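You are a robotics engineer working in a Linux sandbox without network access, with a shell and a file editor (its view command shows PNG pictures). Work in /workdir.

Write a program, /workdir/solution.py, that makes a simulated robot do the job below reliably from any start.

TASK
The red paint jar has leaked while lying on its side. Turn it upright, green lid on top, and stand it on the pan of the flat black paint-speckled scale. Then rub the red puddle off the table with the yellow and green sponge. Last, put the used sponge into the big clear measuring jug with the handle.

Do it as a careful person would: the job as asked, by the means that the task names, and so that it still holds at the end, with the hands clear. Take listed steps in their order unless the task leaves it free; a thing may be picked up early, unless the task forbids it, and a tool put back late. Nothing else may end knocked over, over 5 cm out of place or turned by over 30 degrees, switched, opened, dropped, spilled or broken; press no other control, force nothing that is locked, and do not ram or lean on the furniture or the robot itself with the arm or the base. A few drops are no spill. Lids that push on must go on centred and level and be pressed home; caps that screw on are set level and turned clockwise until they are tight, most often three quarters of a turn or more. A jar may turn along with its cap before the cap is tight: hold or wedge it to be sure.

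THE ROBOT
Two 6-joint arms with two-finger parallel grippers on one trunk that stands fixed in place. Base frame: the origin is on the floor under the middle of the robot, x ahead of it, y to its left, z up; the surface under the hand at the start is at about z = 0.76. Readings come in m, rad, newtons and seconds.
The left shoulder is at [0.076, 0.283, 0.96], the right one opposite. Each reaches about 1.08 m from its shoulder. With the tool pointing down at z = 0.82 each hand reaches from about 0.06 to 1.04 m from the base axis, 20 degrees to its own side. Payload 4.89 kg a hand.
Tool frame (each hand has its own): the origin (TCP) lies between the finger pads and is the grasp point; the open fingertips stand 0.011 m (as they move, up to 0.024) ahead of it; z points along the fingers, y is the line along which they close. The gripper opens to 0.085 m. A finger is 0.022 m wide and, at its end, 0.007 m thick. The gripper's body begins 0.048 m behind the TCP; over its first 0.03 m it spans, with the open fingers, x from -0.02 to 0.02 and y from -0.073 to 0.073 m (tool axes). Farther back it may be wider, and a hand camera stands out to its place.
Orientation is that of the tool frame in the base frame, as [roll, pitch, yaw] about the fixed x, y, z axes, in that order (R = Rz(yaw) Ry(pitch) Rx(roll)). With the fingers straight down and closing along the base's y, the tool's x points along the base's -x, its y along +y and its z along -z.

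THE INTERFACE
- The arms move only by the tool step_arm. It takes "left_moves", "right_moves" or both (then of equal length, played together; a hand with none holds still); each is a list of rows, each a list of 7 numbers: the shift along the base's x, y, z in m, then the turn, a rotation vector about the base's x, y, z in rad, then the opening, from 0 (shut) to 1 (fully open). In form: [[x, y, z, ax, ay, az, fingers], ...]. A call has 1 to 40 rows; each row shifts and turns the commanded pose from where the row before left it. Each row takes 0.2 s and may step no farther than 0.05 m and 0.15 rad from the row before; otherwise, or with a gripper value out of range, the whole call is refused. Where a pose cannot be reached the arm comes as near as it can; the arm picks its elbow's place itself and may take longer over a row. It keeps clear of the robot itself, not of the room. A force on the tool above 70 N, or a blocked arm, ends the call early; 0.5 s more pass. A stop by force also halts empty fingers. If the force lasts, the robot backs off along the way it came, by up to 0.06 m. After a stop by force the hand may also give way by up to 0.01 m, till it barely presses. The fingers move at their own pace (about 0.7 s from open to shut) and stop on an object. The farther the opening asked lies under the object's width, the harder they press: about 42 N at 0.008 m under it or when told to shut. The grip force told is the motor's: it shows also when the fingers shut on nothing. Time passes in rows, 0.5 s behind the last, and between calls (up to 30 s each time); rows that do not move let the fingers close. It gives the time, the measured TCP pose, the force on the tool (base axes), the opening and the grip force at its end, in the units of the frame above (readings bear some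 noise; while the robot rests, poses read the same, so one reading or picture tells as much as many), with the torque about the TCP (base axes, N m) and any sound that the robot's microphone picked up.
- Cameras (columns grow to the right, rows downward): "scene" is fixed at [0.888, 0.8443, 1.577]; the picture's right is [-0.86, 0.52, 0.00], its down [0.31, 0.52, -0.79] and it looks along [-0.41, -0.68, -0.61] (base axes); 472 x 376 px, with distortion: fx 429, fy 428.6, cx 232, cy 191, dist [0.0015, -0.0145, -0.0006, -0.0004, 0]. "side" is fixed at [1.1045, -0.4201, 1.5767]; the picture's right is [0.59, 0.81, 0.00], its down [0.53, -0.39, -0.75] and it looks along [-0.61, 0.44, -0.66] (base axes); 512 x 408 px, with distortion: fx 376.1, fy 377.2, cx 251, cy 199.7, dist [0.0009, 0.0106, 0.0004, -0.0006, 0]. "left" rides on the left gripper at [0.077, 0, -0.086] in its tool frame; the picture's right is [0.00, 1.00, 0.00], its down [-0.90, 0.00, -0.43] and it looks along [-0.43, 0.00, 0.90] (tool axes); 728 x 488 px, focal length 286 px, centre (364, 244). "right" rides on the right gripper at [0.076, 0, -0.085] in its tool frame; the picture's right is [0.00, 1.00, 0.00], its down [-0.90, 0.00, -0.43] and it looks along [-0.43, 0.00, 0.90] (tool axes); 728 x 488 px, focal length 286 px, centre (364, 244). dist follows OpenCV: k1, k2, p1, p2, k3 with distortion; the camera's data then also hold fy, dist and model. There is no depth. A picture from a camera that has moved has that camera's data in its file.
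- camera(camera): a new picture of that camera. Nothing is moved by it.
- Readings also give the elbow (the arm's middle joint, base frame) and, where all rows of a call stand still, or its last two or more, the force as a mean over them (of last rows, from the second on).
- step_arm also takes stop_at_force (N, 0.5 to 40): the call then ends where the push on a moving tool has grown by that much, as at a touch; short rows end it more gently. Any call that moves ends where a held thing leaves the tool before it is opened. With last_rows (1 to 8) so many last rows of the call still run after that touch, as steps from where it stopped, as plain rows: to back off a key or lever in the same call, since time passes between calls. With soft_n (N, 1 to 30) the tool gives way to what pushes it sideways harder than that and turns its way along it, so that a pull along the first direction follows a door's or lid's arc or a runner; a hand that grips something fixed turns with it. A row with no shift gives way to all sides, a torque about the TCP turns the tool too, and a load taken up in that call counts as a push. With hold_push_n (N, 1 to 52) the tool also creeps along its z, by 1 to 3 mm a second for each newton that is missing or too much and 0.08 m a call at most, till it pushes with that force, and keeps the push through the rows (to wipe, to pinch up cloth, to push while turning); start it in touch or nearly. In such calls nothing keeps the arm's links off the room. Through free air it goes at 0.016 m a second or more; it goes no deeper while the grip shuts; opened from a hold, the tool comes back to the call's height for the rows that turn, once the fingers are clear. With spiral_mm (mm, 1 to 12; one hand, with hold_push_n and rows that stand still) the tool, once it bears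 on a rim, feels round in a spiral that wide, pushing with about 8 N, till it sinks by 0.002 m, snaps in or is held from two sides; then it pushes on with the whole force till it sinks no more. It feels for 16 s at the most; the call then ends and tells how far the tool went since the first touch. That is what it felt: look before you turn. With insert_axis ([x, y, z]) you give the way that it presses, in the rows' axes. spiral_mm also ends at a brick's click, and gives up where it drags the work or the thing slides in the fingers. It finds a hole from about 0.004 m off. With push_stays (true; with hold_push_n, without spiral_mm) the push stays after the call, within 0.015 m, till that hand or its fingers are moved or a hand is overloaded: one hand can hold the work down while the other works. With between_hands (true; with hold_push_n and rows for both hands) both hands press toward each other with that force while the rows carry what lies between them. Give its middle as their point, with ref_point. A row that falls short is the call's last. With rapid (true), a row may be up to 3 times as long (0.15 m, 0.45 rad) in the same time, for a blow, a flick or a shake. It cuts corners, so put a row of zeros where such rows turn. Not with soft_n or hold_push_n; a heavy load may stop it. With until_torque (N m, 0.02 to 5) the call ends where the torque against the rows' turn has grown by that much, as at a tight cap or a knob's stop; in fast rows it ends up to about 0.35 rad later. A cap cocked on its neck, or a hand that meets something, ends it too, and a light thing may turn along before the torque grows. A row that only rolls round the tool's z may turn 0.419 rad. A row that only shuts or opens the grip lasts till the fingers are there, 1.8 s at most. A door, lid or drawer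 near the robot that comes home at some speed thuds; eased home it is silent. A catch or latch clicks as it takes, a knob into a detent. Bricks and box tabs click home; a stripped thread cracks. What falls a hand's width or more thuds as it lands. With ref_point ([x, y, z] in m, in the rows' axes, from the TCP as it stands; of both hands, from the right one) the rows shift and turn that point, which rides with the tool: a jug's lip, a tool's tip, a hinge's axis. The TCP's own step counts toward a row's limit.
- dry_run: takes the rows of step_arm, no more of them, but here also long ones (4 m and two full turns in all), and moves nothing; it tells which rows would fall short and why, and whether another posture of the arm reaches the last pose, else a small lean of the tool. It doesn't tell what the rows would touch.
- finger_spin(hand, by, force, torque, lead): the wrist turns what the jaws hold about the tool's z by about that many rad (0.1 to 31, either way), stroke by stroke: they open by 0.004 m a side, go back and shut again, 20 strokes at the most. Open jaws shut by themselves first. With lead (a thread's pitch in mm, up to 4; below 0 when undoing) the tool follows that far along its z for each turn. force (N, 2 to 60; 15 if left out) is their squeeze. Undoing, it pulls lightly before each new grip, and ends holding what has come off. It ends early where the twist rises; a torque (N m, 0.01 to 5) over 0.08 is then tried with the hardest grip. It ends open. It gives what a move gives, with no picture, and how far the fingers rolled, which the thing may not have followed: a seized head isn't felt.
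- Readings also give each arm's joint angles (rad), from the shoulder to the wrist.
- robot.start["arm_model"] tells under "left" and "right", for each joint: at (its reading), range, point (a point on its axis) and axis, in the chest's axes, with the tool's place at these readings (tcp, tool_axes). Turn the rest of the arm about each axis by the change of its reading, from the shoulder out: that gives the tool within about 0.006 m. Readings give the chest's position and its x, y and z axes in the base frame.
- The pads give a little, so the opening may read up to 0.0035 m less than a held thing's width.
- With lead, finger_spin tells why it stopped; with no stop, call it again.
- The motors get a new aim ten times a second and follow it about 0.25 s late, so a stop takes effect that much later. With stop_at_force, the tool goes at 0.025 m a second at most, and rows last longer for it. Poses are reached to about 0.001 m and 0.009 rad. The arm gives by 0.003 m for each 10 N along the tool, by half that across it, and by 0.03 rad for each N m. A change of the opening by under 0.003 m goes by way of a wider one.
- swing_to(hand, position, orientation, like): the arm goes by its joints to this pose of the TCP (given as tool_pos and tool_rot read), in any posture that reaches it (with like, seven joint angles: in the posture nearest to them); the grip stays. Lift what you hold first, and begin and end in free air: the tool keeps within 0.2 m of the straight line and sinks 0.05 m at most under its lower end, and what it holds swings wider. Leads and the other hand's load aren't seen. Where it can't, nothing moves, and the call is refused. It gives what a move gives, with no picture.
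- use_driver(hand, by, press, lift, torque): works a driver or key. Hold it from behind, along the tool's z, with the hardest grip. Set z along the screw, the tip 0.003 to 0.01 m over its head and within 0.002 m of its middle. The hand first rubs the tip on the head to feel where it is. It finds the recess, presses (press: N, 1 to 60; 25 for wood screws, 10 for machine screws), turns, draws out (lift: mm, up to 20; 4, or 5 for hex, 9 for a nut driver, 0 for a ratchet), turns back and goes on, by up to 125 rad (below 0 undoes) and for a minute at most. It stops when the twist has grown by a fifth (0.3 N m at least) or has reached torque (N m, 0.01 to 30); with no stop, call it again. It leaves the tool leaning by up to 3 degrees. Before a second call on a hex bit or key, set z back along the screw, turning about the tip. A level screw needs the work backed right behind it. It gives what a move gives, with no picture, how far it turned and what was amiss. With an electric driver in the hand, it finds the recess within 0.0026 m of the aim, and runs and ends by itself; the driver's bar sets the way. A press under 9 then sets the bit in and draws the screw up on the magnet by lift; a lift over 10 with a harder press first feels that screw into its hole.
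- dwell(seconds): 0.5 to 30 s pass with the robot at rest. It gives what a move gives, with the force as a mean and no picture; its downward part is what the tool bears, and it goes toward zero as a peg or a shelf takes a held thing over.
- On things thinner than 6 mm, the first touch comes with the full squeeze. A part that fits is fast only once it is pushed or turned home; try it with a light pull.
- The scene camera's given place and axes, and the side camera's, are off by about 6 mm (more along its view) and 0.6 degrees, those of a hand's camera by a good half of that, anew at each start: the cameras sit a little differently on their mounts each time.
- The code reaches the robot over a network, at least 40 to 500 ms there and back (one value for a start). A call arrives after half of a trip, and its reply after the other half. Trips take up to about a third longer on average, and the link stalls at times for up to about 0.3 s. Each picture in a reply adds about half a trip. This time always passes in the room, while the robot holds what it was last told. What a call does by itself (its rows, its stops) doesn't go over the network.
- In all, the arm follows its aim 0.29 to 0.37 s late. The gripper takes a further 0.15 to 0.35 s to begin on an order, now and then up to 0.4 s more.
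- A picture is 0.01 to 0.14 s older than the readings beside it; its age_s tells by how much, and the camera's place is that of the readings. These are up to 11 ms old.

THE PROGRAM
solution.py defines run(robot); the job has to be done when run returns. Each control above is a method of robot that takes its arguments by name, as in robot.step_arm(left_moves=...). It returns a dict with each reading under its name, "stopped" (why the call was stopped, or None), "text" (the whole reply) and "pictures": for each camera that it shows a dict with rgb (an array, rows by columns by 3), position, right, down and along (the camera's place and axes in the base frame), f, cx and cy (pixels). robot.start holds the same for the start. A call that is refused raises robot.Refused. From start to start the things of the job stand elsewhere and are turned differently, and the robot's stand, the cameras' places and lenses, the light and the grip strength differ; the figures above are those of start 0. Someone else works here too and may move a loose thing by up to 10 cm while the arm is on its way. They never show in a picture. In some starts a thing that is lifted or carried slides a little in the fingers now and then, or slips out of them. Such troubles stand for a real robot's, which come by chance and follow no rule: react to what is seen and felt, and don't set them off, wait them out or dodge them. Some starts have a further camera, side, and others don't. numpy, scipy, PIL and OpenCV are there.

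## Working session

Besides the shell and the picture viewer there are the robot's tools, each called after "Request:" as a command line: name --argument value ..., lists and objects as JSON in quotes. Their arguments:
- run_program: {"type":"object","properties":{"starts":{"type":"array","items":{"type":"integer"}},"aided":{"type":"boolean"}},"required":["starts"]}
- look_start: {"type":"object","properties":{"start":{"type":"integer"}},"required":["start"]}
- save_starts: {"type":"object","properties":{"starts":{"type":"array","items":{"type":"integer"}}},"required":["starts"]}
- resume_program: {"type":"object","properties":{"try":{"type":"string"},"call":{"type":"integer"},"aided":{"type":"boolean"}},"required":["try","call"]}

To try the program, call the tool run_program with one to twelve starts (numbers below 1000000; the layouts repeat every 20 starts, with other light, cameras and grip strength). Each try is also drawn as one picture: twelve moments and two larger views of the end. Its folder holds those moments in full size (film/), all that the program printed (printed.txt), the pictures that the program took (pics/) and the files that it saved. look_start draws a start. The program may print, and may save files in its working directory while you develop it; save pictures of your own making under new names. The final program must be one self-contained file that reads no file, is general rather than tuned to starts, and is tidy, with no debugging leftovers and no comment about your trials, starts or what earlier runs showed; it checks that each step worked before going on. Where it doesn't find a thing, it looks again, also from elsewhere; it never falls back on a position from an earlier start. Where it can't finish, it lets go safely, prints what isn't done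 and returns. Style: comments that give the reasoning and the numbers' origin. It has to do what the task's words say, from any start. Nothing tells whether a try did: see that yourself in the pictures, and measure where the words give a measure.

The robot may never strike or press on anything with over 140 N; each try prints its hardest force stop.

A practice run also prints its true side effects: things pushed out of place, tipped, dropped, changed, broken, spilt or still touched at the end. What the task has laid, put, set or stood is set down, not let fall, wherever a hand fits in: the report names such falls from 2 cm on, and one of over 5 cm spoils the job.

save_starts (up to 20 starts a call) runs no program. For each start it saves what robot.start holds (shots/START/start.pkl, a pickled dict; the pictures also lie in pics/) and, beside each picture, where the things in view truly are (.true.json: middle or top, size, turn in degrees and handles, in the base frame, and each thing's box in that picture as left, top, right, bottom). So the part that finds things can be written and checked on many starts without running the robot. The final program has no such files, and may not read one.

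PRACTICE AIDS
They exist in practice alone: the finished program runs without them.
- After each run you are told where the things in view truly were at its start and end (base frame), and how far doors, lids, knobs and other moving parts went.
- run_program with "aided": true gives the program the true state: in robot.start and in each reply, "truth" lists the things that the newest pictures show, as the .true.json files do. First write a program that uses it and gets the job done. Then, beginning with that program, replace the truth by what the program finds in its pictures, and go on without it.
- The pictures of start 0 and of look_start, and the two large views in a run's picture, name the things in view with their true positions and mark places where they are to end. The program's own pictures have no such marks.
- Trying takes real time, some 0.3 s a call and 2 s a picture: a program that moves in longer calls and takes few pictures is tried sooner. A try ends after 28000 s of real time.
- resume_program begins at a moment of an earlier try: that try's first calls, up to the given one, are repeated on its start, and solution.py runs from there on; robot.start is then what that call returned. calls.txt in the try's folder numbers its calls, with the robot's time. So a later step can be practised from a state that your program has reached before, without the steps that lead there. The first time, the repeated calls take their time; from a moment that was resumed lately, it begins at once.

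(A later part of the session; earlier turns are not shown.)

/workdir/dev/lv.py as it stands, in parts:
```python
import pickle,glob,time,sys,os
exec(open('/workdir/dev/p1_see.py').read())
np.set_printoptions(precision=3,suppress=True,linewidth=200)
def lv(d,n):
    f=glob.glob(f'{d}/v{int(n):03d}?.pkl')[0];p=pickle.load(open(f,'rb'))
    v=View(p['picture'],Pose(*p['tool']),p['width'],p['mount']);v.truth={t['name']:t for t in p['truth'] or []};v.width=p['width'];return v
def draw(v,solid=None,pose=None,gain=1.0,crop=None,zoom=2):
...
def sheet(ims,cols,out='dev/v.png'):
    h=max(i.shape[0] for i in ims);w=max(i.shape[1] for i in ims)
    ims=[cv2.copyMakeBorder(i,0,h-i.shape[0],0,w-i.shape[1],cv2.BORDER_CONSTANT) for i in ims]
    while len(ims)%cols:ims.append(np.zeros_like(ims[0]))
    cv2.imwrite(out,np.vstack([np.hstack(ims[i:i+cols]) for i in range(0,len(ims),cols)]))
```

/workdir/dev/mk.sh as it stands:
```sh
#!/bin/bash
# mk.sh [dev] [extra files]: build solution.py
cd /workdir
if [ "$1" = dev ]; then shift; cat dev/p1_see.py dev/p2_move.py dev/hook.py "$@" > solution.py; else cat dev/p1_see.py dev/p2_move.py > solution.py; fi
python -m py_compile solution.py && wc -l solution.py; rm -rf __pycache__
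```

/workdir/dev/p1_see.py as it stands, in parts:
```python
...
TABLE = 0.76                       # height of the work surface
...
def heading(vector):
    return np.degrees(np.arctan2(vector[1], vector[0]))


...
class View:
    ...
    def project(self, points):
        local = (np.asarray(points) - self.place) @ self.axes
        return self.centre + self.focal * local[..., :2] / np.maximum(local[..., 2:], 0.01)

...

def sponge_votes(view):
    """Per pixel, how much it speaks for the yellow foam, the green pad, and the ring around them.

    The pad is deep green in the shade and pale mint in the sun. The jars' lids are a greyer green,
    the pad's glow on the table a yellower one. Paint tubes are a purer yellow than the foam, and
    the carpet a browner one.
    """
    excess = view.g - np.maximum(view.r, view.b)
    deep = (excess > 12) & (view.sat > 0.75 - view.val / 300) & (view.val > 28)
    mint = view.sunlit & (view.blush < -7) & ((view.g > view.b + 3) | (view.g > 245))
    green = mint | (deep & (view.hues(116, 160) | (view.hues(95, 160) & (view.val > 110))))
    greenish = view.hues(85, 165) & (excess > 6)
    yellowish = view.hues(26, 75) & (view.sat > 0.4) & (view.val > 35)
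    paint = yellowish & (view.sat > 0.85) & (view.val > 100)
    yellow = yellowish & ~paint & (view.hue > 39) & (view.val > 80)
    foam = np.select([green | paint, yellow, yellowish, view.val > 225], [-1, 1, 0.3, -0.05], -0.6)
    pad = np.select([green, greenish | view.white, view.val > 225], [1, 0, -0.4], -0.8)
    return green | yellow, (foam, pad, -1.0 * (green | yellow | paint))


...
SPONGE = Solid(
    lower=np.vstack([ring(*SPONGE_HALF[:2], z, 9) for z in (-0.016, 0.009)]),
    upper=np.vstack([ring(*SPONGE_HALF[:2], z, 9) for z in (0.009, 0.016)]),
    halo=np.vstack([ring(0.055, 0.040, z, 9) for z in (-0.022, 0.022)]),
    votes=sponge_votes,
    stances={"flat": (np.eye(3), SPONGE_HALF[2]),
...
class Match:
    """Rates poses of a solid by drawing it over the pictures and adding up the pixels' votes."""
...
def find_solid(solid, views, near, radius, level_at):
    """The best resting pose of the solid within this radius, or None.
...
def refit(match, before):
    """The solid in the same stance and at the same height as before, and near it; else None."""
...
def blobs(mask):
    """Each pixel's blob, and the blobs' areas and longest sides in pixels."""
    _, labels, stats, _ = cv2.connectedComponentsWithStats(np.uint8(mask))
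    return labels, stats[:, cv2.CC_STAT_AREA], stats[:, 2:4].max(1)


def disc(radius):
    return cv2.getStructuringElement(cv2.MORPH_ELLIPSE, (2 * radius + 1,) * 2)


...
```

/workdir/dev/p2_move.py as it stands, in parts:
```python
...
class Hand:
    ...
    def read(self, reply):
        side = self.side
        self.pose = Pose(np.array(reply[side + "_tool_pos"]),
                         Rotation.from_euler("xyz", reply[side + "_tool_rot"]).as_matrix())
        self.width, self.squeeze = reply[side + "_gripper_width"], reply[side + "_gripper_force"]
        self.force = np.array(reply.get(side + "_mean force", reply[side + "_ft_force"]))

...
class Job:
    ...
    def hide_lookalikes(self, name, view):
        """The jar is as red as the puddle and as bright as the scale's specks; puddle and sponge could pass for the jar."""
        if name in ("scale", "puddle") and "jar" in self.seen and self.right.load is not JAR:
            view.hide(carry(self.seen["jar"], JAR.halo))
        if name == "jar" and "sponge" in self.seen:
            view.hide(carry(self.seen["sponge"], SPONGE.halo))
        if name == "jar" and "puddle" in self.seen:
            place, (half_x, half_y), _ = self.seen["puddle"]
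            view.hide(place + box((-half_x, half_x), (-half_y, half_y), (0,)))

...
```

```bash
cd /workdir; python - <<'E'
p='dev/p1_see.py'; s=open(p).read()
s=s.replace('''def sponge_votes(view):''','''def burnt_foam(view):
    """Sunlit foam is burnt out to white, and differs from other glare only by the yellow glow around it."""
    level = np.minimum(view.r, view.g)
    smooth = cv2.blur(level, (3, 3))
    labels, areas, _ = blobs(cv2.morphologyEx(np.uint8(smooth > max(smooth.max() - 4, 235)), cv2.MORPH_OPEN, disc(2)))
    border = (np.int32(cv2.dilate(np.float32(labels), disc(4))) * (labels == 0)).ravel()
    glow = np.bincount(border, (level - view.b).ravel(), len(areas)) / (np.bincount(border, minlength=len(areas)) + 1)
    return (labels > 0) & (glow[labels] > 36)


def sponge_votes(view):''')
s=s.replace("yellow = yellowish & ~paint & (view.hue > 39) & (view.val > 80)","yellow = (yellowish & ~paint & (view.hue > 39) & (view.val > 80)) | burnt_foam(view)")
open(p,'w').write(s)
E
python - <<'E'
import sys,re; sys.path.insert(0,'/workdir/dev')
import os; os.chdir('/workdir')
from lv import *
ims=[]
for d,ns in (('runs/020_start0',(15,17,19)),('runs/020_start9',(27,31)),('runs/020_start49',(18,20)),('runs/020_start1',(17,31))):
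    for n in ns:
        vs=[lv(d,n),lv(d,n+1)]; T=[v.truth.get('sponge') for v in vs if v.truth.get('sponge')]
        c=np.array(T[0]['centre']) if T else np.array([0.535,-0.162,0.776])
        s=find_solid(SPONGE,vs,c,0.2,lambda p:TABLE)
        print(d,n,c,s and (s.stance,s.place,round(heading(s.axes[:,0])),round(s.quality,2)))
        ims.append(draw(vs[0],SPONGE if s else None,s,zoom=1.5 and 2,crop=(c,90)))
sheet(ims,5)
E
python dev/bench.py sponge 'runs/015_start*' | cut -c1-600
```

```text
runs/020_start0 15 [ 0.535 -0.162  0.776] None
runs/020_start0 17 [ 0.535 -0.162  0.776] None
runs/020_start0 19 [ 0.535 -0.162  0.776] ('flipped', array([ 0.532, -0.133,  0.776]), 33, np.float64(0.63))
runs/020_start9 27 [ 0.579 -0.164  0.776] ('flipped', array([ 0.595, -0.151,  0.776]), -18, np.float64(0.55))
runs/020_start9 31 [ 0.579 -0.164  0.776] ('flipped', array([ 0.595, -0.152,  0.776]), -23, np.float64(0.42))
runs/020_start49 18 [ 0.601 -0.143  0.776] ('flipped', array([ 0.602, -0.14 ,  0.776]), 94, np.float64(0.75))
runs/020_start49 20 [ 0.601 -0.143  0.776] ('flipped', array([ 0.592, -0.164,  0.776]), 67, np.float64(0.58))
runs/020_start1 17 [ 0.602 -0.143  0.776] ('flipped', array([ 0.602, -0.14 ,  0.776]), 96, np.float64(0.83))
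runs/020_start1 31 [ 0.601 -0.126  0.776] ('flipped', array([ 0.597, -0.158,  0.776]), 87, np.float64(0.53))
hit 51 err mm [ 1.891  3.731 15.151] yaw [ 0.544  2.224 83.957] q [0.51  0.681 0.816 0.891]
  low q [('015/48/022r', 'flat', np.float64(0.51)), ('015/49/050r', 'on its side', np.float64(0.57)), ('015/16/026r', 'flat', np.float64(0.62)), ('015/48/037l', 'on its end', np.float64(0.66)), ('015/31/024r', 'flat', np.float64(0.67))]
  far [('015/25/022r', 'flat', np.float64(15.2), 84), ('015/48/022r', 'flat', np.float64(10.0), 1), ('015/23/020r', 'flat', np.float64(9.6), 1), ('015/49/050r', 'on its side', np.float64(9.0), 0), ('015/16/015l', 'flat', np.float64(4.0), 1)]
close 12 err mm [2.029 2.861 4.302] yaw [0.777 1.509 2.687] q [0.678 0.765 0.876 0.908]
  low q [('015/23/026r', 'flat', np.float64(0.68)), ('015/18/026r', 'flat', np.float64(0.76)), ('015/25/030r', 'flat', np.float64(0.77)), ('015/16/030r', 'flat', np.float64(0.82)), ('015/62/026r', 'flat', np.float64(0.86))]
  far [('015/25/030r', 'flat', np.float64(4.3), 1), ('015/48/030r', 'flat', np.float64(2.6), 2), ('015/62/026r', 'flat', np.float64(2.9), 1), ('015/18/026r', 'flat', np.float64(2.2), 1), ('015/14/026r', 'flat', np.float64(2.6), 0)]
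false 3 [('015/49/036l', 'flipped', np.float64(0.58), array([0.803, 0.345])), ('015/49/038l', 'flipped', np.float64(0.55), array([0.922, 0.242])), ('015/49/033l', 'flipped', np.float64(0.51), array([0.789, 0.323]))]
miss [('miss', '015/48/024r', np.float64(0.14))]
```

View /workdir/dev/v.png

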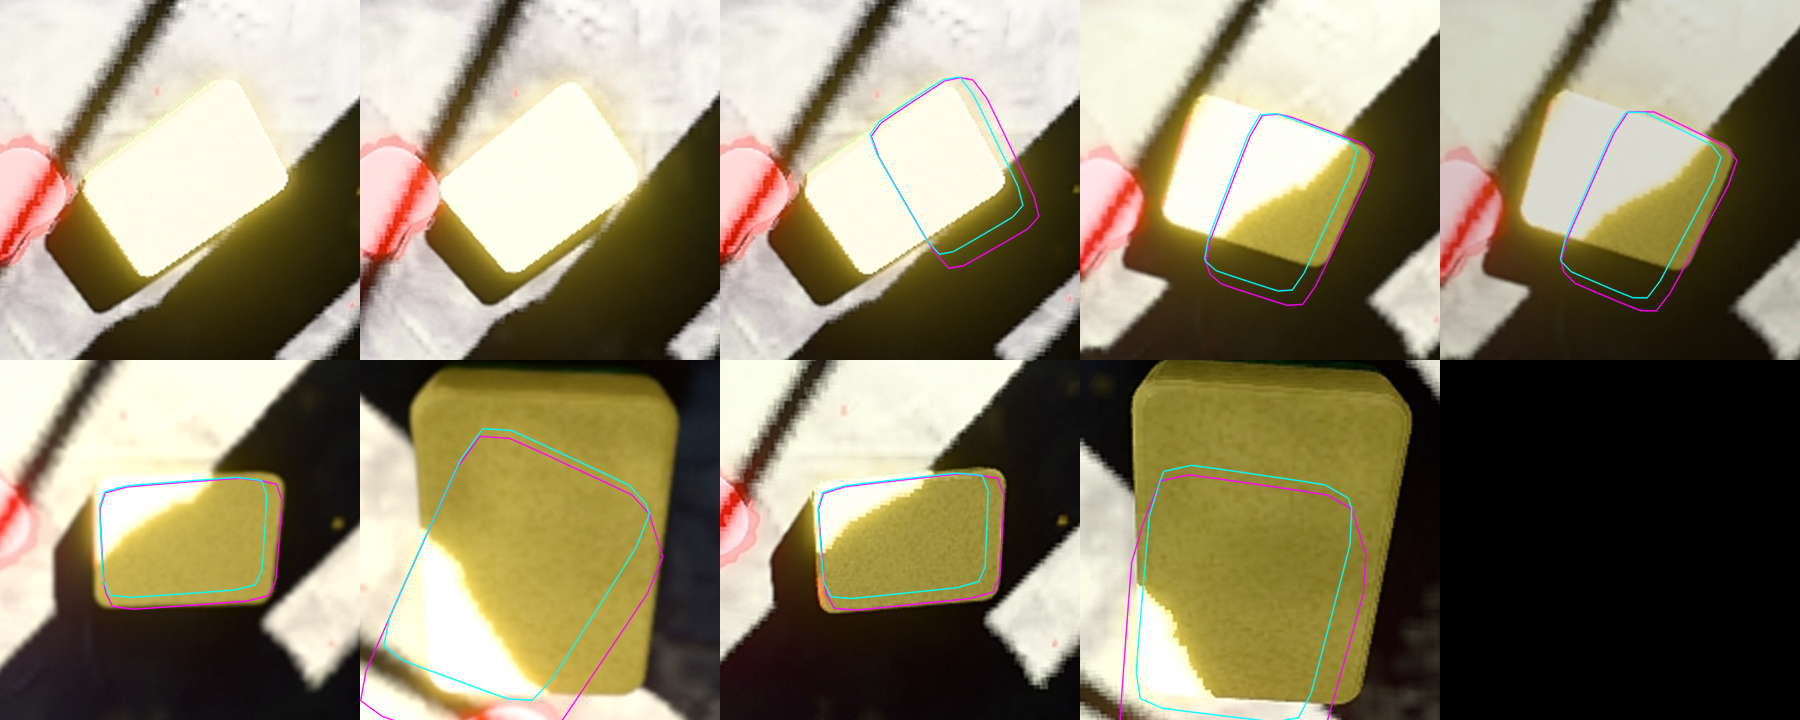

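```bash
cd /workdir; cat > dev/t_glare.py <<'E'
import sys,re; sys.path.insert(0,'dev')
from lv import *
ims=[]
for d,ns in (('runs/020_start0',(15,16,17,19,20)),('runs/020_start9',(27,28,29,31,32))):
    for n in ns:
        view=lv(d,n); c=np.array([0.535,-0.162,0.776] if d[-1]=='0' else [0.579,-0.164,0.776])
        level = np.minimum(view.r, view.g)
        smooth = cv2.blur(level, (3, 3)); top=cv2.erode(cv2.blur(level,(7,7)),disc(5)).max()
        labels, areas, _ = blobs(cv2.morphologyEx(np.uint8(smooth > top - 2.5), cv2.MORPH_OPEN, disc(2)))
        border = (np.int32(cv2.dilate(np.float32(labels), disc(4))) * (labels == 0)).ravel()
        glow = np.bincount(border, (level - view.b).ravel(), len(areas)) / (np.bincount(border, minlength=len(areas)) + 1)
        p=np.int32(view.project(c-0.015*Y)); i=labels[p[1],p[0]]
        print(n,top,smooth[p[1],p[0]],i,areas[i],glow[i].round(),[(int(areas[j]),round(glow[j])) for j in np.argsort(-areas)[1:5] if j!=i])
        view.rgb=view.rgb.copy(); view.rgb[labels>0]=(0,0,255); ims.append(draw(view,zoom=2,crop=(c,90)))
sheet(ims,5)
E
python dev/t_glare.py
```

```text
15 254.67346 252.55556 0 350072 4.0 [(2263, 6), (1455, 5), (509, 4), (446, 21)]
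16 254.63266 251.66667 0 352507 1.0 [(1671, 6), (516, 6), (235, 5), (122, 21)]
17 254.65306 254.77777 6 4993 49.0 [(4891, 5), (1650, 6), (610, 6)]
19 254.61224 252.55556 6 160 18.0 [(2352, 6), (1781, 4), (1426, 5), (855, 5)]
20 254.67346 254.77777 6 5634 42.0 [(15051, 5), (12567, 4), (2065, 6)]
27 254.65306 254.55556 9 3314 56.0 [(5996, 16), (2054, 15), (1028, 15)]
28 249.59184 247.11111 0 352560 10.0 [(1022, 15), (592, 18), (543, 11), (325, 15)]
29 254.7347 254.88889 2 8610 52.0 [(32, 19)]
31 217.91837 217.88889 8 3376 39.0 [(2565, 11), (979, 13), (530, 15)]
32 254.67346 254.77777 4 8843 54.0 [(133, 19), (83, 12), (16, 13)]
```

View /workdir/dev/v.png

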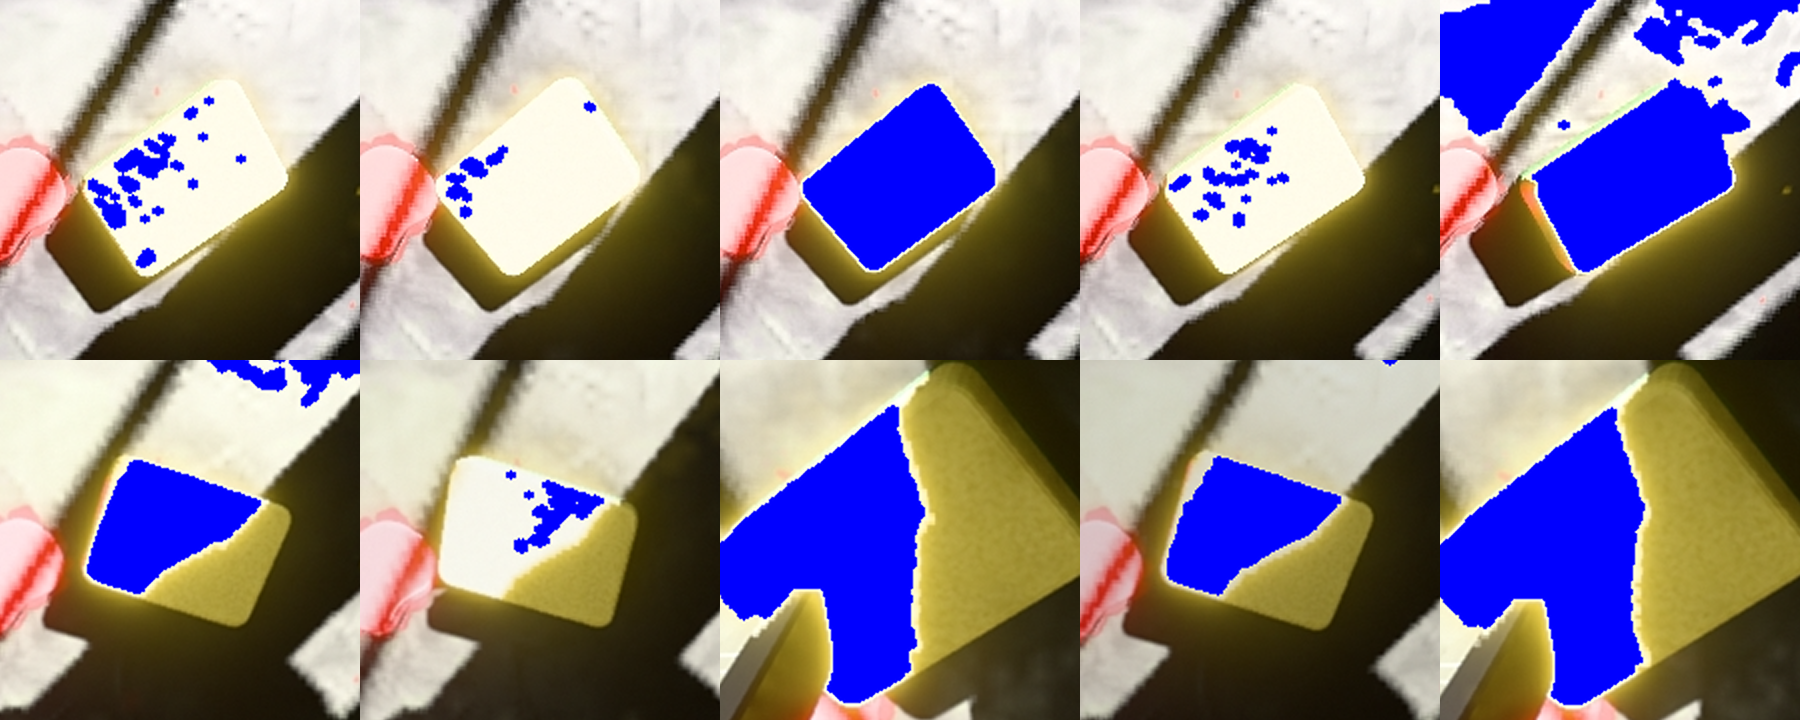

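```bash
cd /workdir; python - <<'E'
p='dev/p1_see.py'; s=open(p).read()
a=s.index('def burnt_foam('); b=s.index('def sponge_votes(')
s=s[:a]+'''def burnt_foam(view):
    """Sunlit foam is burnt out to white, and differs from other glare only by the yellow glow around it."""
    level = cv2.blur(np.minimum(view.r, view.g), (3, 3))
    top, foam = max(cv2.erode(level, disc(4)).max(), 210), np.zeros(level.shape, bool)
    for under in (2, 5, 8):  # the sunlit table may be almost as bright
        labels, areas, _ = blobs(cv2.morphologyEx(np.uint8(level > top - under), cv2.MORPH_OPEN, disc(2)))
        border = np.int32(cv2.dilate(np.float32(labels), disc(4))) * (labels == 0)
        glow, length = (np.bincount(border.ravel(), w, len(areas)) for w in ((level - view.b).ravel(), None))
        foam |= (labels > 0) & (glow > 34 * length)[labels]
    return foam


'''+s[b:]
open(p,'w').write(s)
E
python - <<'E'
import sys,re; sys.path.insert(0,'/workdir/dev')
import os; os.chdir('/workdir')
from lv import *
for d,ns in (('runs/020_start0',(15,17,19)),('runs/020_start9',(27,30,33,36)),('runs/020_start49',(18,)),('runs/020_start1',(17,))):
    for n in ns:
        vs=[lv(d,n),lv(d,n+1)]; T=[v.truth.get('sponge') for v in vs if v.truth.get('sponge')]
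        c=np.array(T[0]['centre']) if T else np.array([0.535,-0.162,0.776])
        t=time.time(); s=find_solid(SPONGE,vs,c,0.2,lambda p:TABLE)
        print(d,n,c,s and (s.stance,s.place,round(heading(s.axes[:,0])),round(s.quality,2)),round(time.time()-t,1))
        if d[-1]=='9' and s:
            r=refit(Match(SPONGE,[lv(d,n+2)]),s); print('   close',r and (r.place,round(heading(r.axes[:,0])),round(r.quality,2)))
E
python dev/bench.py sponge 'runs/015_start*' | cut -c1-400
```

```text
runs/020_start0 15 [ 0.535 -0.162  0.776] ('flipped', array([ 0.533, -0.162,  0.776]), 127, np.float64(0.75)) 0.6
runs/020_start0 17 [ 0.535 -0.162  0.776] ('flipped', array([ 0.532, -0.162,  0.776]), 126, np.float64(0.74)) 0.8
runs/020_start0 19 [ 0.535 -0.162  0.776] ('flipped', array([ 0.535, -0.138,  0.776]), 38, np.float64(0.69)) 0.8
runs/020_start9 27 [ 0.579 -0.164  0.776] ('flipped', array([ 0.58 , -0.161,  0.776]), 69, np.float64(0.74)) 0.6
   close (array([ 0.579, -0.161,  0.776]), 69, np.float64(0.81))
runs/020_start9 30 [ 0.579 -0.164  0.776] ('flipped', array([ 0.579, -0.162,  0.776]), 72, np.float64(0.76)) 0.6
   close (array([ 0.58 , -0.161,  0.776]), 69, np.float64(0.82))
runs/020_start9 33 [ 0.579 -0.164  0.776] ('flipped', array([ 0.579, -0.162,  0.776]), 71, np.float64(0.75)) 0.5
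   close (array([ 0.579, -0.162,  0.776]), 70, np.float64(0.83))
runs/020_start9 36 [ 0.579 -0.164  0.776] ('flipped', array([ 0.58 , -0.162,  0.776]), 70, np.float64(0.76)) 0.6
   close (array([ 0.579, -0.162,  0.776]), 70, np.float64(0.82))
runs/020_start49 18 [ 0.601 -0.143  0.776] ('flipped', array([ 0.601, -0.141,  0.776]), 96, np.float64(0.78)) 0.8
   close (array([ 0.602, -0.141,  0.776]), 93, np.float64(0.85))
runs/020_start1 17 [ 0.602 -0.143  0.776] ('flipped', array([ 0.601, -0.141,  0.776]), 94, np.float64(0.86)) 0.5
hit 51 err mm [ 1.891  3.731 15.151] yaw [ 0.544  2.224 83.957] q [0.51  0.681 0.816 0.891]
  low q [('015/48/022r', 'flat', np.float64(0.51)), ('015/49/050r', 'on its side', np.float64(0.57)), ('015/16/026r', 'flat', np.float64(0.62)), ('015/48/037l', 'on its end', np.float64(0.66)), ('015/31/024r', 'flat', np.float64(0.67))]
  far [('015/25/022r', 'flat', np.float64(15.2), 84), ('015/48/022r', 'flat', np.float64(10.0), 1), ('015/23/020r', 'flat', np.float64(9.6), 1), ('015/49/050r', 'on its side', np.float64(9.0), 0), ('015/16/015l', 'flat', np.float64(4.0), 1)]
close 12 err mm [2.029 2.861 4.302] yaw [0.681 1.509 2.687] q [0.678 0.765 0.876 0.908]
  low q [('015/23/026r', 'flat', np.float64(0.68)), ('015/18/026r', 'flat', np.float64(0.76)), ('015/25/030r', 'flat', np.float64(0.77)), ('015/16/030r', 'flat', np.float64(0.82)), ('015/62/026r', 'flat', np.float64(0.86))]
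  far [('015/25/030r', 'flat', np.float64(4.3), 1), ('015/48/030r', 'flat', np.float64(2.6), 2), ('015/62/026r', 'flat', np.float64(2.9), 1), ('015/18/026r', 'flat', np.float64(2.2), 1), ('015/14/026r', 'flat', np.float64(2.6), 0)]
false 3 [('015/49/036l', 'flipped', np.float64(0.58), array([0.803, 0.345])), ('015/49/038l', 'flipped', np.float64(0.55), array([0.922, 0.242])), ('015/49/033l', 'flipped', np.float64(0.51), array([0.789, 0.323]))]
miss [('miss', '015/48/024r', np.float64(0.14))]
```

```bash
cd /workdir; python - <<'E'
p='dev/p2_move.py'; s=open(p).read()
s=s.replace('''"""The jar is as red as the puddle and as bright as the scale's specks; puddle and sponge could pass for the jar."""''','''"""The jar could pass for the puddle or the scale's specks, and puddle and sponge for the jar."""''')
open(p,'w').write(s)
E
bash dev/mk.sh; awk 'length>120{print FILENAME": "FNR": "length}' solution.py
```

```text
1269 solution.py
solution.py: 302: 121
solution.py: 324: 124
solution.py: 755: 121
solution.py: 756: 121
solution.py: 1039: 127
solution.py: 1109: 121
```

Request:
run_program --starts '[1000,1101,1202,1303,1404,1505,1606,1707,1808,1909,2010,2111]'

```text
start 1000: the program ran to its end; ended at 347 s after 176 calls; force stops 0; side effects: none; picture: runs/021_start1000/film.png
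truly, at the start (base frame, m): red paint jar middle [0.813, -0.089, 0.796], turned 90.0 degrees; paint scale pan top [0.568, 0.1, 0.778], turned -90.0 degrees; sponge middle [0.522, -0.084, 0.776]; measuring jug middle [0.524, 0.498, 0.832], turned -166.0 degrees; narrow flat brush middle [0.696, 0.548, 0.865], turned -40.0 degrees; paint scale middle [0.55, 0.1, 0.769], turned -90.0 degrees; paint scale tare button middle [0.464, 0.045, 0.779], slid to -0.0 (shut 0.0, open 0.002); detail brush middle [0.744, 0.565, 0.865], turned 80.0 degrees; wide flat brush middle [0.705, 0.597, 0.865], turned -160.0 degrees; magenta paint tube middle [0.802, 0.315, 0.777], turned -92.0 degrees; paint jar lid middle [0.76, 0.065, 0.796], turned 90.0 degrees; ochre paint tube middle [0.816, 0.233, 0.773], turned -92.0 degrees
truly, at the end (base frame, m): red paint jar middle [0.568, 0.098, 0.841], turned 20.0 degrees; paint scale pan top [0.568, 0.1, 0.778], turned -90.0 degrees; sponge middle [0.54, 0.499, 0.811]; measuring jug middle [0.524, 0.498, 0.832], turned -166.0 degrees; narrow flat brush middle [0.696, 0.548, 0.865], turned -40.0 degrees; wide flat brush middle [0.705, 0.597, 0.865], turned -160.0 degrees; detail brush middle [0.744, 0.565, 0.865], turned 80.0 degrees; paint jar lid middle [0.568, 0.098, 0.896], turned 20.0 degrees; brush pot middle [0.715, 0.57, 0.807], turned 90.0 degrees
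truly, parts that move: paint scale tare button slides from 0 (shut) to 2 (open) mm: -0 at the start, -0 to -0 on the way, -0 at the end; lemon tube lid turns from 0 (shut) to 150 (open) degrees: -0 at the start, -0 to -0 on the way, -0 at the end; ochre tube lid turns from 0 (shut) to 150 (open) degrees: -0 at the start, -0 to -0 on the way, -0 at the end; magenta tube lid turns from 0 (shut) to 150 (open) degrees: 0 at the start, 0 to 0 on the way, 0 at the end; clamp lamp key slides from 0 (shut) to 2 (open) mm: -0 at the start, -0 to -0 on the way, -0 at the end
Done: the jar stands on the scale, the puddle is gone and the sponge is in the jug.

start 1101: the program ran to its end; ended at 263 s after 179 calls; force stops 0; side effects: none; picture: runs/021_start1101/film.png
truly, at the start (base frame, m): red paint jar middle [0.863, -0.089, 0.796], turned 90.0 degrees; paint scale pan top [0.618, 0.1, 0.778], turned -90.0 degrees; sponge middle [0.523, -0.152, 0.776]; measuring jug middle [0.615, 0.383, 0.832], turned -14.0 degrees
truly, at the end (base frame, m): red paint jar middle [0.618, 0.097, 0.841], turned 20.0 degrees; paint scale pan top [0.618, 0.1, 0.778], turned -90.0 degrees; sponge middle [0.523, -0.152, 0.776]; measuring jug middle [0.615, 0.383, 0.832], turned -14.0 degrees; narrow flat brush middle [0.746, 0.548, 0.865], turned -40.0 degrees; detail brush middle [0.794, 0.565, 0.865], turned 80.0 degrees; magenta paint tube middle [0.852, 0.315, 0.777], turned -92.0 degrees; wide flat brush middle [0.755, 0.597, 0.865], turned -160.0 degrees; magenta tube lid middle [0.95, 0.311, 0.79], turned to 0.0 degrees (shut 0.0, open 150.0); ochre paint tube middle [0.866, 0.233, 0.773], turned -92.0 degrees; brush pot middle [0.765, 0.57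, 0.807], turned 90.0 degrees; ochre tube lid middle [0.943, 0.23, 0.783], turned to -0.0 degrees (shut 0.0, open 150.0); brush water pot middle [0.9, 0.565, 0.807], turned 90.0 degrees; paint jar lid middle [0.618, 0.097, 0.896], turned 20.0 degrees; lemon paint tube middle [0.851, 0.161, 0.773], turned -91.0 degrees; lemon tube lid middle [0.928, 0.159, 0.783], turned to -0.0 degrees (shut 0.0, open 150.0)
truly, parts that move: paint scale tare button slides from 0 (shut) to 2 (open) mm: -0 at the start, -0 to -0 on the way, -0 at the end; lemon tube lid turns from 0 (shut) to 150 (open) degrees: -0 at the start, -0 to -0 on the way, -0 at the end; ochre tube lid turns from 0 (shut) to 150 (open) degrees: -0 at the start, -0 to -0 on the way, -0 at the end; magenta tube lid turns from 0 (shut) to 150 (open) degrees: 0 at the start, 0 to 0 on the way, 0 at the end; clamp lamp key slides from 0 (shut) to 2 (open) mm: -0 at the start, -0 to -0 on the way, -0 at the end
Trying again: the sponge is no longer where it was.
Not done: rub the puddle off, put the sponge into the jug, see that the jar still stands, withdraw (the sponge is nowhere to be seen).

start 1202: the program ran to its end; ended at 307 s after 172 calls; force stops 0; side effects: none; picture: runs/021_start1202/film.png
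truly, at the start (base frame, m): red paint jar middle [0.863, -0.139, 0.796], turned 90.0 degrees; paint scale pan top [0.618, 0.05, 0.778], turned -90.0 degrees; sponge middle [0.498, -0.169, 0.776]; measuring jug middle [0.509, 0.233, 0.832], turned -172.0 degrees; paint scale middle [0.6, 0.05, 0.769], turned -90.0 degrees; paint scale tare button middle [0.514, -0.005, 0.779], slid to -0.0 (shut 0.0, open 0.002)
truly, at the end (base frame, m): red paint jar middle [0.618, 0.049, 0.841], turned 20.0 degrees; paint scale pan top [0.618, 0.05, 0.778], turned -90.0 degrees; sponge middle [0.525, 0.234, 0.811]; measuring jug middle [0.509, 0.233, 0.832], turned -172.0 degrees; narrow flat brush middle [0.746, 0.498, 0.865], turned -40.0 degrees; wide flat brush middle [0.755, 0.547, 0.865], turned -160.0 degrees; detail brush middle [0.794, 0.515, 0.865], turned 80.0 degrees; brush pot middle [0.765, 0.52, 0.807], turned 90.0 degrees
truly, parts that move: paint scale tare button slides from 0 (shut) to 2 (open) mm: -0 at the start, -0 to -0 on the way, -0 at the end; magenta tube lid turns from 0 (shut) to 150 (open) degrees: 0 at the start, 0 to 0 on the way, 0 at the end; ochre tube lid turns from 0 (shut) to 150 (open) degrees: -0 at the start, -0 to -0 on the way, -0 at the end; lemon tube lid turns from 0 (shut) to 150 (open) degrees: -0 at the start, -0 to -0 on the way, -0 at the end; clamp lamp key slides from 0 (shut) to 2 (open) mm: -0 at the start, -0 to -0 on the way, -0 at the end
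Done: the jar stands on the scale, the puddle is gone and the sponge is in the jug.

start 1303: the program ran to its end; ended at 358 s after 204 calls; force stops 0; side effects: none; picture: runs/021_start1303/film.png
truly, at the start (base frame, m): red paint jar middle [0.913, -0.089, 0.796], turned 90.0 degrees; paint scale pan top [0.668, 0.1, 0.778], turned -90.0 degrees; sponge middle [0.543, -0.079, 0.776]; measuring jug middle [0.55, 0.405, 0.832], turned -174.0 degrees
truly, at the end (base frame, m): red paint jar middle [0.668, 0.099, 0.841], turned 20.0 degrees; paint scale pan top [0.668, 0.1, 0.778], turned -90.0 degrees; sponge middle [0.57, 0.399, 0.811]; measuring jug middle [0.541, 0.408, 0.832], turned 176.0 degrees; narrow flat brush middle [0.796, 0.548, 0.865], turned -40.0 degrees; paint jar lid middle [0.668, 0.099, 0.896], turned 20.0 degrees; wide flat brush middle [0.805, 0.597, 0.865], turned -160.0 degrees
truly, parts that move: paint scale tare button slides from 0 (shut) to 2 (open) mm: -0 at the start, -0 to -0 on the way, -0 at the end; lemon tube lid turns from 0 (shut) to 150 (open) degrees: -0 at the start, -0 to -0 on the way, -0 at the end; ochre tube lid turns from 0 (shut) to 150 (open) degrees: -0 at the start, -0 to -0 on the way, -0 at the end; magenta tube lid turns from 0 (shut) to 150 (open) degrees: 0 at the start, 0 to 0 on the way, 0 at the end; clamp lamp key slides from 0 (shut) to 2 (open) mm: -0 at the start, -0 to -0 on the way, -0 at the end
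Done: the jar stands on the scale, the puddle is gone and the sponge is in the jug.

start 1404: the program ran to its end; ended at 308 s after 174 calls; force stops 0; side effects: none; picture: runs/021_start1404/film.png
truly, at the start (base frame, m): red paint jar middle [0.863, -0.089, 0.796], turned 90.0 degrees; paint scale pan top [0.618, 0.1, 0.778], turned -90.0 degrees; sponge middle [0.499, -0.144, 0.776]; measuring jug middle [0.582, 0.372, 0.832], turned 38.0 degrees; paint scale middle [0.6, 0.1, 0.769], turned -90.0 degrees; paint scale tare button middle [0.514, 0.045, 0.779], slid to -0.0 (shut 0.0, open 0.002); narrow flat brush middle [0.746, 0.548, 0.865], turned -40.0 degrees
truly, at the end (base frame, m): red paint jar middle [0.615, 0.101, 0.841], turned 20.0 degrees; paint scale pan top [0.618, 0.1, 0.778], turned -90.0 degrees; sponge middle [0.568, 0.363, 0.811]; measuring jug middle [0.582, 0.372, 0.832], turned 38.0 degrees; narrow flat brush middle [0.746, 0.548, 0.865], turned -40.0 degrees; wide flat brush middle [0.755, 0.597, 0.865], turned -160.0 degrees; paint jar lid middle [0.615, 0.101, 0.896], turned 20.0 degrees; detail brush middle [0.794, 0.565, 0.865], turned 80.0 degrees
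truly, parts that move: paint scale tare button slides from 0 (shut) to 2 (open) mm: -0 at the start, -0 to -0 on the way, -0 at the end; lemon tube lid turns from 0 (shut) to 150 (open) degrees: -0 at the start, -0 to -0 on the way, -0 at the end; ochre tube lid turns from 0 (shut) to 150 (open) degrees: -0 at the start, -0 to -0 on the way, -0 at the end; magenta tube lid turns from 0 (shut) to 150 (open) degrees: 0 at the start, 0 to 0 on the way, 0 at the end; clamp lamp key slides from 0 (shut) to 2 (open) mm: -0 at the start, -0 to -0 on the way, -0 at the end
Done: the jar stands on the scale, the puddle is gone and the sponge is in the jug.

start 1505: the program ran to its end; ended at 281 s after 172 calls; force stops 0; side effects: none; picture: runs/021_start1505/film.png
truly, at the start (base frame, m): red paint jar middle [0.863, -0.089, 0.796], turned 90.0 degrees; paint scale pan top [0.618, 0.1, 0.778], turned -90.0 degrees; sponge middle [0.48, -0.235, 0.776]; measuring jug middle [0.655, 0.361, 0.832], turned -90.0 degrees; paint scale middle [0.6, 0.1, 0.769], turned -90.0 degrees; paint scale tare button middle [0.514, 0.045, 0.779], slid to -0.0 (shut 0.0, open 0.002)
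truly, at the end (base frame, m): red paint jar middle [0.618, 0.098, 0.841], turned 20.0 degrees; paint scale pan top [0.618, 0.1, 0.778], turned -90.0 degrees; sponge middle [0.658, 0.375, 0.811]; measuring jug middle [0.655, 0.361, 0.832], turned -90.0 degrees; narrow flat brush middle [0.746, 0.548, 0.865], turned -40.0 degrees; wide flat brush middle [0.755, 0.597, 0.865], turned -160.0 degrees; paint jar lid middle [0.618, 0.098, 0.896], turned 20.0 degrees; detail brush middle [0.794, 0.565, 0.865], turned 80.0 degrees
truly, parts that move: paint scale tare button slides from 0 (shut) to 2 (open) mm: -0 at the start, -0 to -0 on the way, -0 at the end; lemon tube lid turns from 0 (shut) to 150 (open) degrees: -0 at the start, -0 to -0 on the way, -0 at the end; ochre tube lid turns from 0 (shut) to 150 (open) degrees: -0 at the start, -0 to -0 on the way, -0 at the end; magenta tube lid turns from 0 (shut) to 150 (open) degrees: 0 at the start, 0 to 0 on the way, 0 at the end; clamp lamp key slides from 0 (shut) to 2 (open) mm: -0 at the start, -0 to -0 on the way, -0 at the end
Done: the jar stands on the scale, the puddle is gone and the sponge is in the jug.

start 1606: the program ran to its end; ended at 306 s after 172 calls; force stops 0; side effects: none; picture: runs/021_start1606/film.png
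truly, at the start (base frame, m): red paint jar middle [0.863, -0.139, 0.796], turned 90.0 degrees; paint scale pan top [0.618, 0.05, 0.778], turned -90.0 degrees; sponge middle [0.61, -0.147, 0.776]; measuring jug middle [0.525, 0.422, 0.832], turned -81.0 degrees; paint jar lid middle [0.807, -0.139, 0.796], turned 90.0 degrees; paint scale middle [0.6, 0.05, 0.769], turned -90.0 degrees; paint scale tare button middle [0.514, -0.005, 0.779], slid to -0.0 (shut 0.0, open 0.002); paint jar lid middle [0.809, -0.061, 0.796], turned 90.0 degrees; narrow flat brush middle [0.746, 0.498, 0.865], turned -40.0 degrees
truly, at the end (base frame, m): red paint jar middle [0.617, 0.049, 0.841], turned 20.0 degrees; paint scale pan top [0.618, 0.05, 0.778], turned -90.0 degrees; sponge middle [0.522, 0.437, 0.811]; measuring jug middle [0.525, 0.422, 0.832], turned -81.0 degrees; narrow flat brush middle [0.746, 0.498, 0.865], turned -40.0 degrees; wide flat brush middle [0.755, 0.547, 0.865], turned -160.0 degrees; detail brush middle [0.794, 0.515, 0.865], turned 80.0 degrees; brush pot middle [0.765, 0.52, 0.807], turned 90.0 degrees
truly, parts that move: paint scale tare button slides from 0 (shut) to 2 (open) mm: -0 at the start, -0 to -0 on the way, -0 at the end; magenta tube lid turns from 0 (shut) to 150 (open) degrees: 0 at the start, 0 to 0 on the way, 0 at the end; ochre tube lid turns from 0 (shut) to 150 (open) degrees: -0 at the start, -0 to -0 on the way, -0 at the end; lemon tube lid turns from 0 (shut) to 150 (open) degrees: -0 at the start, -0 to -0 on the way, -0 at the end; clamp lamp key slides from 0 (shut) to 2 (open) mm: -0 at the start, -0 to -0 on the way, -0 at the end
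Done: the jar stands on the scale, the puddle is gone and the sponge is in the jug.

start 1707: the program ran to its end; ended at 329 s after 172 calls; force stops 0; side effects: none; picture: runs/021_start1707/film.png
truly, at the start (base frame, m): red paint jar middle [0.813, -0.138, 0.796], turned 90.0 degrees; paint scale pan top [0.568, 0.05, 0.778], turned -90.0 degrees; sponge middle [0.445, -0.151, 0.776]; measuring jug middle [0.577, 0.33, 0.832], turned 115.0 degrees
truly, at the end (base frame, m): red paint jar middle [0.568, 0.049, 0.841], turned 20.0 degrees; paint scale pan top [0.568, 0.05, 0.778], turned -90.0 degrees; sponge middle [0.587, 0.318, 0.811]; measuring jug middle [0.576, 0.33, 0.832], turned 115.0 degrees; narrow flat brush middle [0.696, 0.498, 0.865], turned -40.0 degrees; wide flat brush middle [0.705, 0.548, 0.865], turned -160.0 degrees; detail brush middle [0.744, 0.515, 0.865], turned 80.0 degrees; brush pot middle [0.715, 0.52, 0.807], turned 90.0 degrees; paint jar lid middle [0.568, 0.049, 0.896], turned 20.0 degrees
truly, parts that move: magenta tube lid turns from 0 (shut) to 150 (open) degrees: 0 at the start, 0 to 0 on the way, 0 at the end; ochre tube lid turns from 0 (shut) to 150 (open) degrees: -0 at the start, -0 to -0 on the way, -0 at the end; lemon tube lid turns from 0 (shut) to 150 (open) degrees: -0 at the start, -0 to -0 on the way, -0 at the end; paint scale tare button slides from 0 (shut) to 2 (open) mm: -0 at the start, -0 to -0 on the way, -0 at the end; clamp lamp key slides from 0 (shut) to 2 (open) mm: -0 at the start, -0 to -0 on the way, -0 at the end
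Done: the jar stands on the scale, the puddle is gone and the sponge is in the jug.

start 1808: the program ran to its end; ended at 317 s after 181 calls; force stops 0; side effects: none; picture: runs/021_start1808/film.png
truly, at the start (base frame, m): red paint jar middle [0.913, -0.139, 0.796], turned 90.0 degrees; paint scale pan top [0.668, 0.05, 0.778], turned -90.0 degrees; sponge middle [0.501, -0.231, 0.776]; measuring jug middle [0.61, 0.321, 0.832], turned -67.0 degrees
truly, at the end (base frame, m): red paint jar middle [0.667, 0.048, 0.841], turned 20.0 degrees; paint scale pan top [0.668, 0.05, 0.778], turned -90.0 degrees; sponge middle [0.602, 0.333, 0.811]; measuring jug middle [0.61, 0.321, 0.832], turned -67.0 degrees; narrow flat brush middle [0.796, 0.498, 0.865], turned -40.0 degrees; wide flat brush middle [0.805, 0.547, 0.865], turned -160.0 degrees; detail brush middle [0.844, 0.515, 0.865], turned 80.0 degrees
truly, parts that move: paint scale tare button slides from 0 (shut) to 2 (open) mm: -0 at the start, -0 to -0 on the way, -0 at the end; magenta tube lid turns from 0 (shut) to 150 (open) degrees: 0 at the start, 0 to 0 on the way, 0 at the end; ochre tube lid turns from 0 (shut) to 150 (open) degrees: -0 at the start, -0 to -0 on the way, -0 at the end; lemon tube lid turns from 0 (shut) to 150 (open) degrees: -0 at the start, -0 to -0 on the way, -0 at the end; clamp lamp key slides from 0 (shut) to 2 (open) mm: -0 at the start, -0 to -0 on the way, -0 at the end
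Done: the jar stands on the scale, the puddle is gone and the sponge is in the jug.

start 1909: the program ran to its end; ended at 347 s after 172 calls; force stops 0; side effects: none; picture: runs/021_start1909/film.png
truly, at the start (base frame, m): red paint jar middle [0.863, -0.088, 0.796], turned 90.0 degrees; paint scale pan top [0.618, 0.1, 0.778], turned -90.0 degrees; sponge middle [0.52, -0.07, 0.776]; measuring jug middle [0.695, 0.448, 0.832], turned -3.0 degrees; paint scale middle [0.6, 0.1, 0.769], turned -90.0 degrees; paint scale tare button middle [0.514, 0.045, 0.779], slid to -0.0 (shut 0.0, open 0.002)
truly, at the end (base frame, m): red paint jar middle [0.62, 0.098, 0.841], turned 20.0 degrees; paint scale pan top [0.618, 0.1, 0.778], turned -90.0 degrees; sponge middle [0.687, 0.448, 0.811]; measuring jug middle [0.696, 0.448, 0.832], turned -3.0 degrees; narrow flat brush middle [0.746, 0.548, 0.865], turned -40.0 degrees; wide flat brush middle [0.755, 0.598, 0.865], turned -160.0 degrees; paint jar lid middle [0.62, 0.098, 0.896], turned 20.0 degrees; detail brush middle [0.794, 0.565, 0.865], turned 80.0 degrees
truly, parts that move: paint scale tare button slides from 0 (shut) to 2 (open) mm: -0 at the start, -0 to -0 on the way, -0 at the end; lemon tube lid turns from 0 (shut) to 150 (open) degrees: -0 at the start, -0 to -0 on the way, -0 at the end; ochre tube lid turns from 0 (shut) to 150 (open) degrees: -0 at the start, -0 to -0 on the way, -0 at the end; magenta tube lid turns from 0 (shut) to 150 (open) degrees: 0 at the start, 0 to 0 on the way, 0 at the end; clamp lamp key slides from 0 (shut) to 2 (open) mm: -0 at the start, -0 to -0 on the way, -0 at the end
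Done: the jar stands on the scale, the puddle is gone and the sponge is in the jug.

start 2010: the program ran to its end; ended at 344 s after 173 calls; force stops 0; side effects: none; picture: runs/021_start2010/film.png
truly, at the start (base frame, m): red paint jar middle [0.863, -0.089, 0.796], turned 90.0 degrees; paint scale pan top [0.618, 0.1, 0.778], turned -90.0 degrees; sponge middle [0.641, -0.137, 0.776]; measuring jug middle [0.596, 0.375, 0.832], turned 137.0 degrees; narrow flat brush middle [0.746, 0.548, 0.865], turned -40.0 degrees; wide flat brush middle [0.755, 0.597, 0.865], turned -160.0 degrees; detail brush middle [0.794, 0.565, 0.865], turned 80.0 degrees; paint scale tare button middle [0.514, 0.045, 0.779], slid to -0.0 (shut 0.0, open 0.002); paint scale middle [0.6, 0.1, 0.769], turned -90.0 degrees; paint jar lid middle [0.807, -0.089, 0.796], turned 90.0 degrees
truly, at the end (base frame, m): red paint jar middle [0.619, 0.097, 0.841], turned 20.0 degrees; paint scale pan top [0.618, 0.1, 0.778], turned -90.0 degrees; sponge middle [0.61, 0.366, 0.811]; measuring jug middle [0.596, 0.374, 0.832], turned 138.0 degrees; narrow flat brush middle [0.746, 0.548, 0.865], turned -40.0 degrees; wide flat brush middle [0.755, 0.597, 0.865], turned -160.0 degrees; paint jar lid middle [0.619, 0.097, 0.896], turned 20.0 degrees; detail brush middle [0.794, 0.565, 0.865], turned 80.0 degrees
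truly, parts that move: paint scale tare button slides from 0 (shut) to 2 (open) mm: -0 at the start, -0 to -0 on the way, -0 at the end; lemon tube lid turns from 0 (shut) to 150 (open) degrees: -0 at the start, -0 to -0 on the way, -0 at the end; ochre tube lid turns from 0 (shut) to 150 (open) degrees: -0 at the start, -0 to -0 on the way, -0 at the end; magenta tube lid turns from 0 (shut) to 150 (open) degrees: 0 at the start, 0 to 0 on the way, 0 at the end; clamp lamp key slides from 0 (shut) to 2 (open) mm: -0 at the start, -0 to -0 on the way, -0 at the end
Done: the jar stands on the scale, the puddle is gone and the sponge is in the jug.

start 2111: the program ran to its end; ended at 305 s after 181 calls; force stops 0; side effects: none; picture: runs/021_start2111/film.png
truly, at the start (base frame, m): red paint jar middle [0.863, -0.139, 0.796], turned 90.0 degrees; paint scale pan top [0.618, 0.05, 0.778], turned -90.0 degrees; sponge middle [0.482, -0.218, 0.776]; measuring jug middle [0.482, 0.433, 0.832], turned -90.0 degrees; paint scale middle [0.6, 0.05, 0.769], turned -90.0 degrees; paint scale tare button middle [0.514, -0.005, 0.779], slid to -0.0 (shut 0.0, open 0.002); paint jar lid middle [0.807, -0.139, 0.796], turned 90.0 degrees; narrow flat brush middle [0.746, 0.498, 0.865], turned -40.0 degrees; paint jar lid middle [0.81, 0.015, 0.796], turned 90.0 degrees; paint jar lid middle [0.809, -0.061, 0.796], turned 90.0 degrees
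truly, at the end (base frame, m): red paint jar middle [0.618, 0.048, 0.841], turned 20.0 degrees; paint scale pan top [0.618, 0.05, 0.778], turned -90.0 degrees; sponge middle [0.479, 0.448, 0.811]; measuring jug middle [0.482, 0.433, 0.832], turned -90.0 degrees; narrow flat brush middle [0.746, 0.498, 0.865], turned -40.0 degrees; wide flat brush middle [0.755, 0.547, 0.865], turned -160.0 degrees; detail brush middle [0.794, 0.515, 0.865], turned 80.0 degrees; brush pot middle [0.765, 0.52, 0.807], turned 90.0 degrees
truly, parts that move: paint scale tare button slides from 0 (shut) to 2 (open) mm: -0 at the start, -0 to -0 on the way, -0 at the end; magenta tube lid turns from 0 (shut) to 150 (open) degrees: 0 at the start, 0 to 0 on the way, 0 at the end; ochre tube lid turns from 0 (shut) to 150 (open) degrees: -0 at the start, -0 to -0 on the way, -0 at the end; lemon tube lid turns from 0 (shut) to 150 (open) degrees: -0 at the start, -0 to -0 on the way, -0 at the end; clamp lamp key slides from 0 (shut) to 2 (open) mm: -0 at the start, -0 to -0 on the way, -0 at the end
Done: the jar stands on the scale, the puddle is gone and the sponge is in the jug.
```

```bash
cd /workdir; ls runs/021_start1101/pics | grep png | tr '\n' ' '; echo; ls runs/021_start1303/pics | grep png | tr '\n' ' '; cat runs/021_start1101/pics/$(ls runs/021_start1101/pics | grep json | sed -n 10p)
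```

```text
000_left.png 000_right.png 000_scene.png 000_side.png 005_left.png 008_left.png 010_left.png 013_left.png 018_right.png 021_right.png 023_right.png 026_right.png 030_right.png 035_right.png 041_left.png 045_left.png 052_right.png 069_right.png 081_right.png 084_left.png 086_right.png 100_right.png 103_right.png 106_right.png 110_right.png 113_right.png 116_right.png 120_right.png 123_right.png 129_right.png 137_right.png 140_right.png 143_right.png 146_right.png 150_right.png 153_right.png 156_right.png 159_right.png 163_right.png 166_right.png 169_right.png 173_right.png 176_right.png 179_right.png 182_right.png 186_right.png 191_right.png 195_right.png 199_left.png 202_left.png 207_left.png 211_left.png 
000_left.png 000_right.png 000_scene.png 000_side.png 004_left.png 007_left.png 010_left.png 012_left.png 017_right.png 020_right.png 022_right.png 025_right.png 030_right.png 035_right.png 041_left.png 044_left.png 052_right.png 069_right.png 081_right.png 085_left.png 086_right.png 101_right.png 104_right.png 107_right.png 110_right.png 114_right.png 117_right.png 120_right.png 124_right.png 129_right.png 149_right.png 151_right.png 165_right.png 172_left.png 177_left.png 179_left.png 185_left.png 187_left.png 193_left.png 195_left.png 200_left.png 203_left.png 208_left.png 210_left.png 216_left.png 219_left.png 222_left.png 228_right.png 232_right.png 235_right.png 238_right.png {"position": [0.6731, -0.0252, 1.1488], "right": [0.8662, 0.4997, 0.0046], "down": [0.4907, -0.8524, 0.1809], "along": [0.0943, -0.1544, -0.9835], "f": 285.7, "cx": 364.0, "cy": 244.0, "age_s": 0.034}
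```

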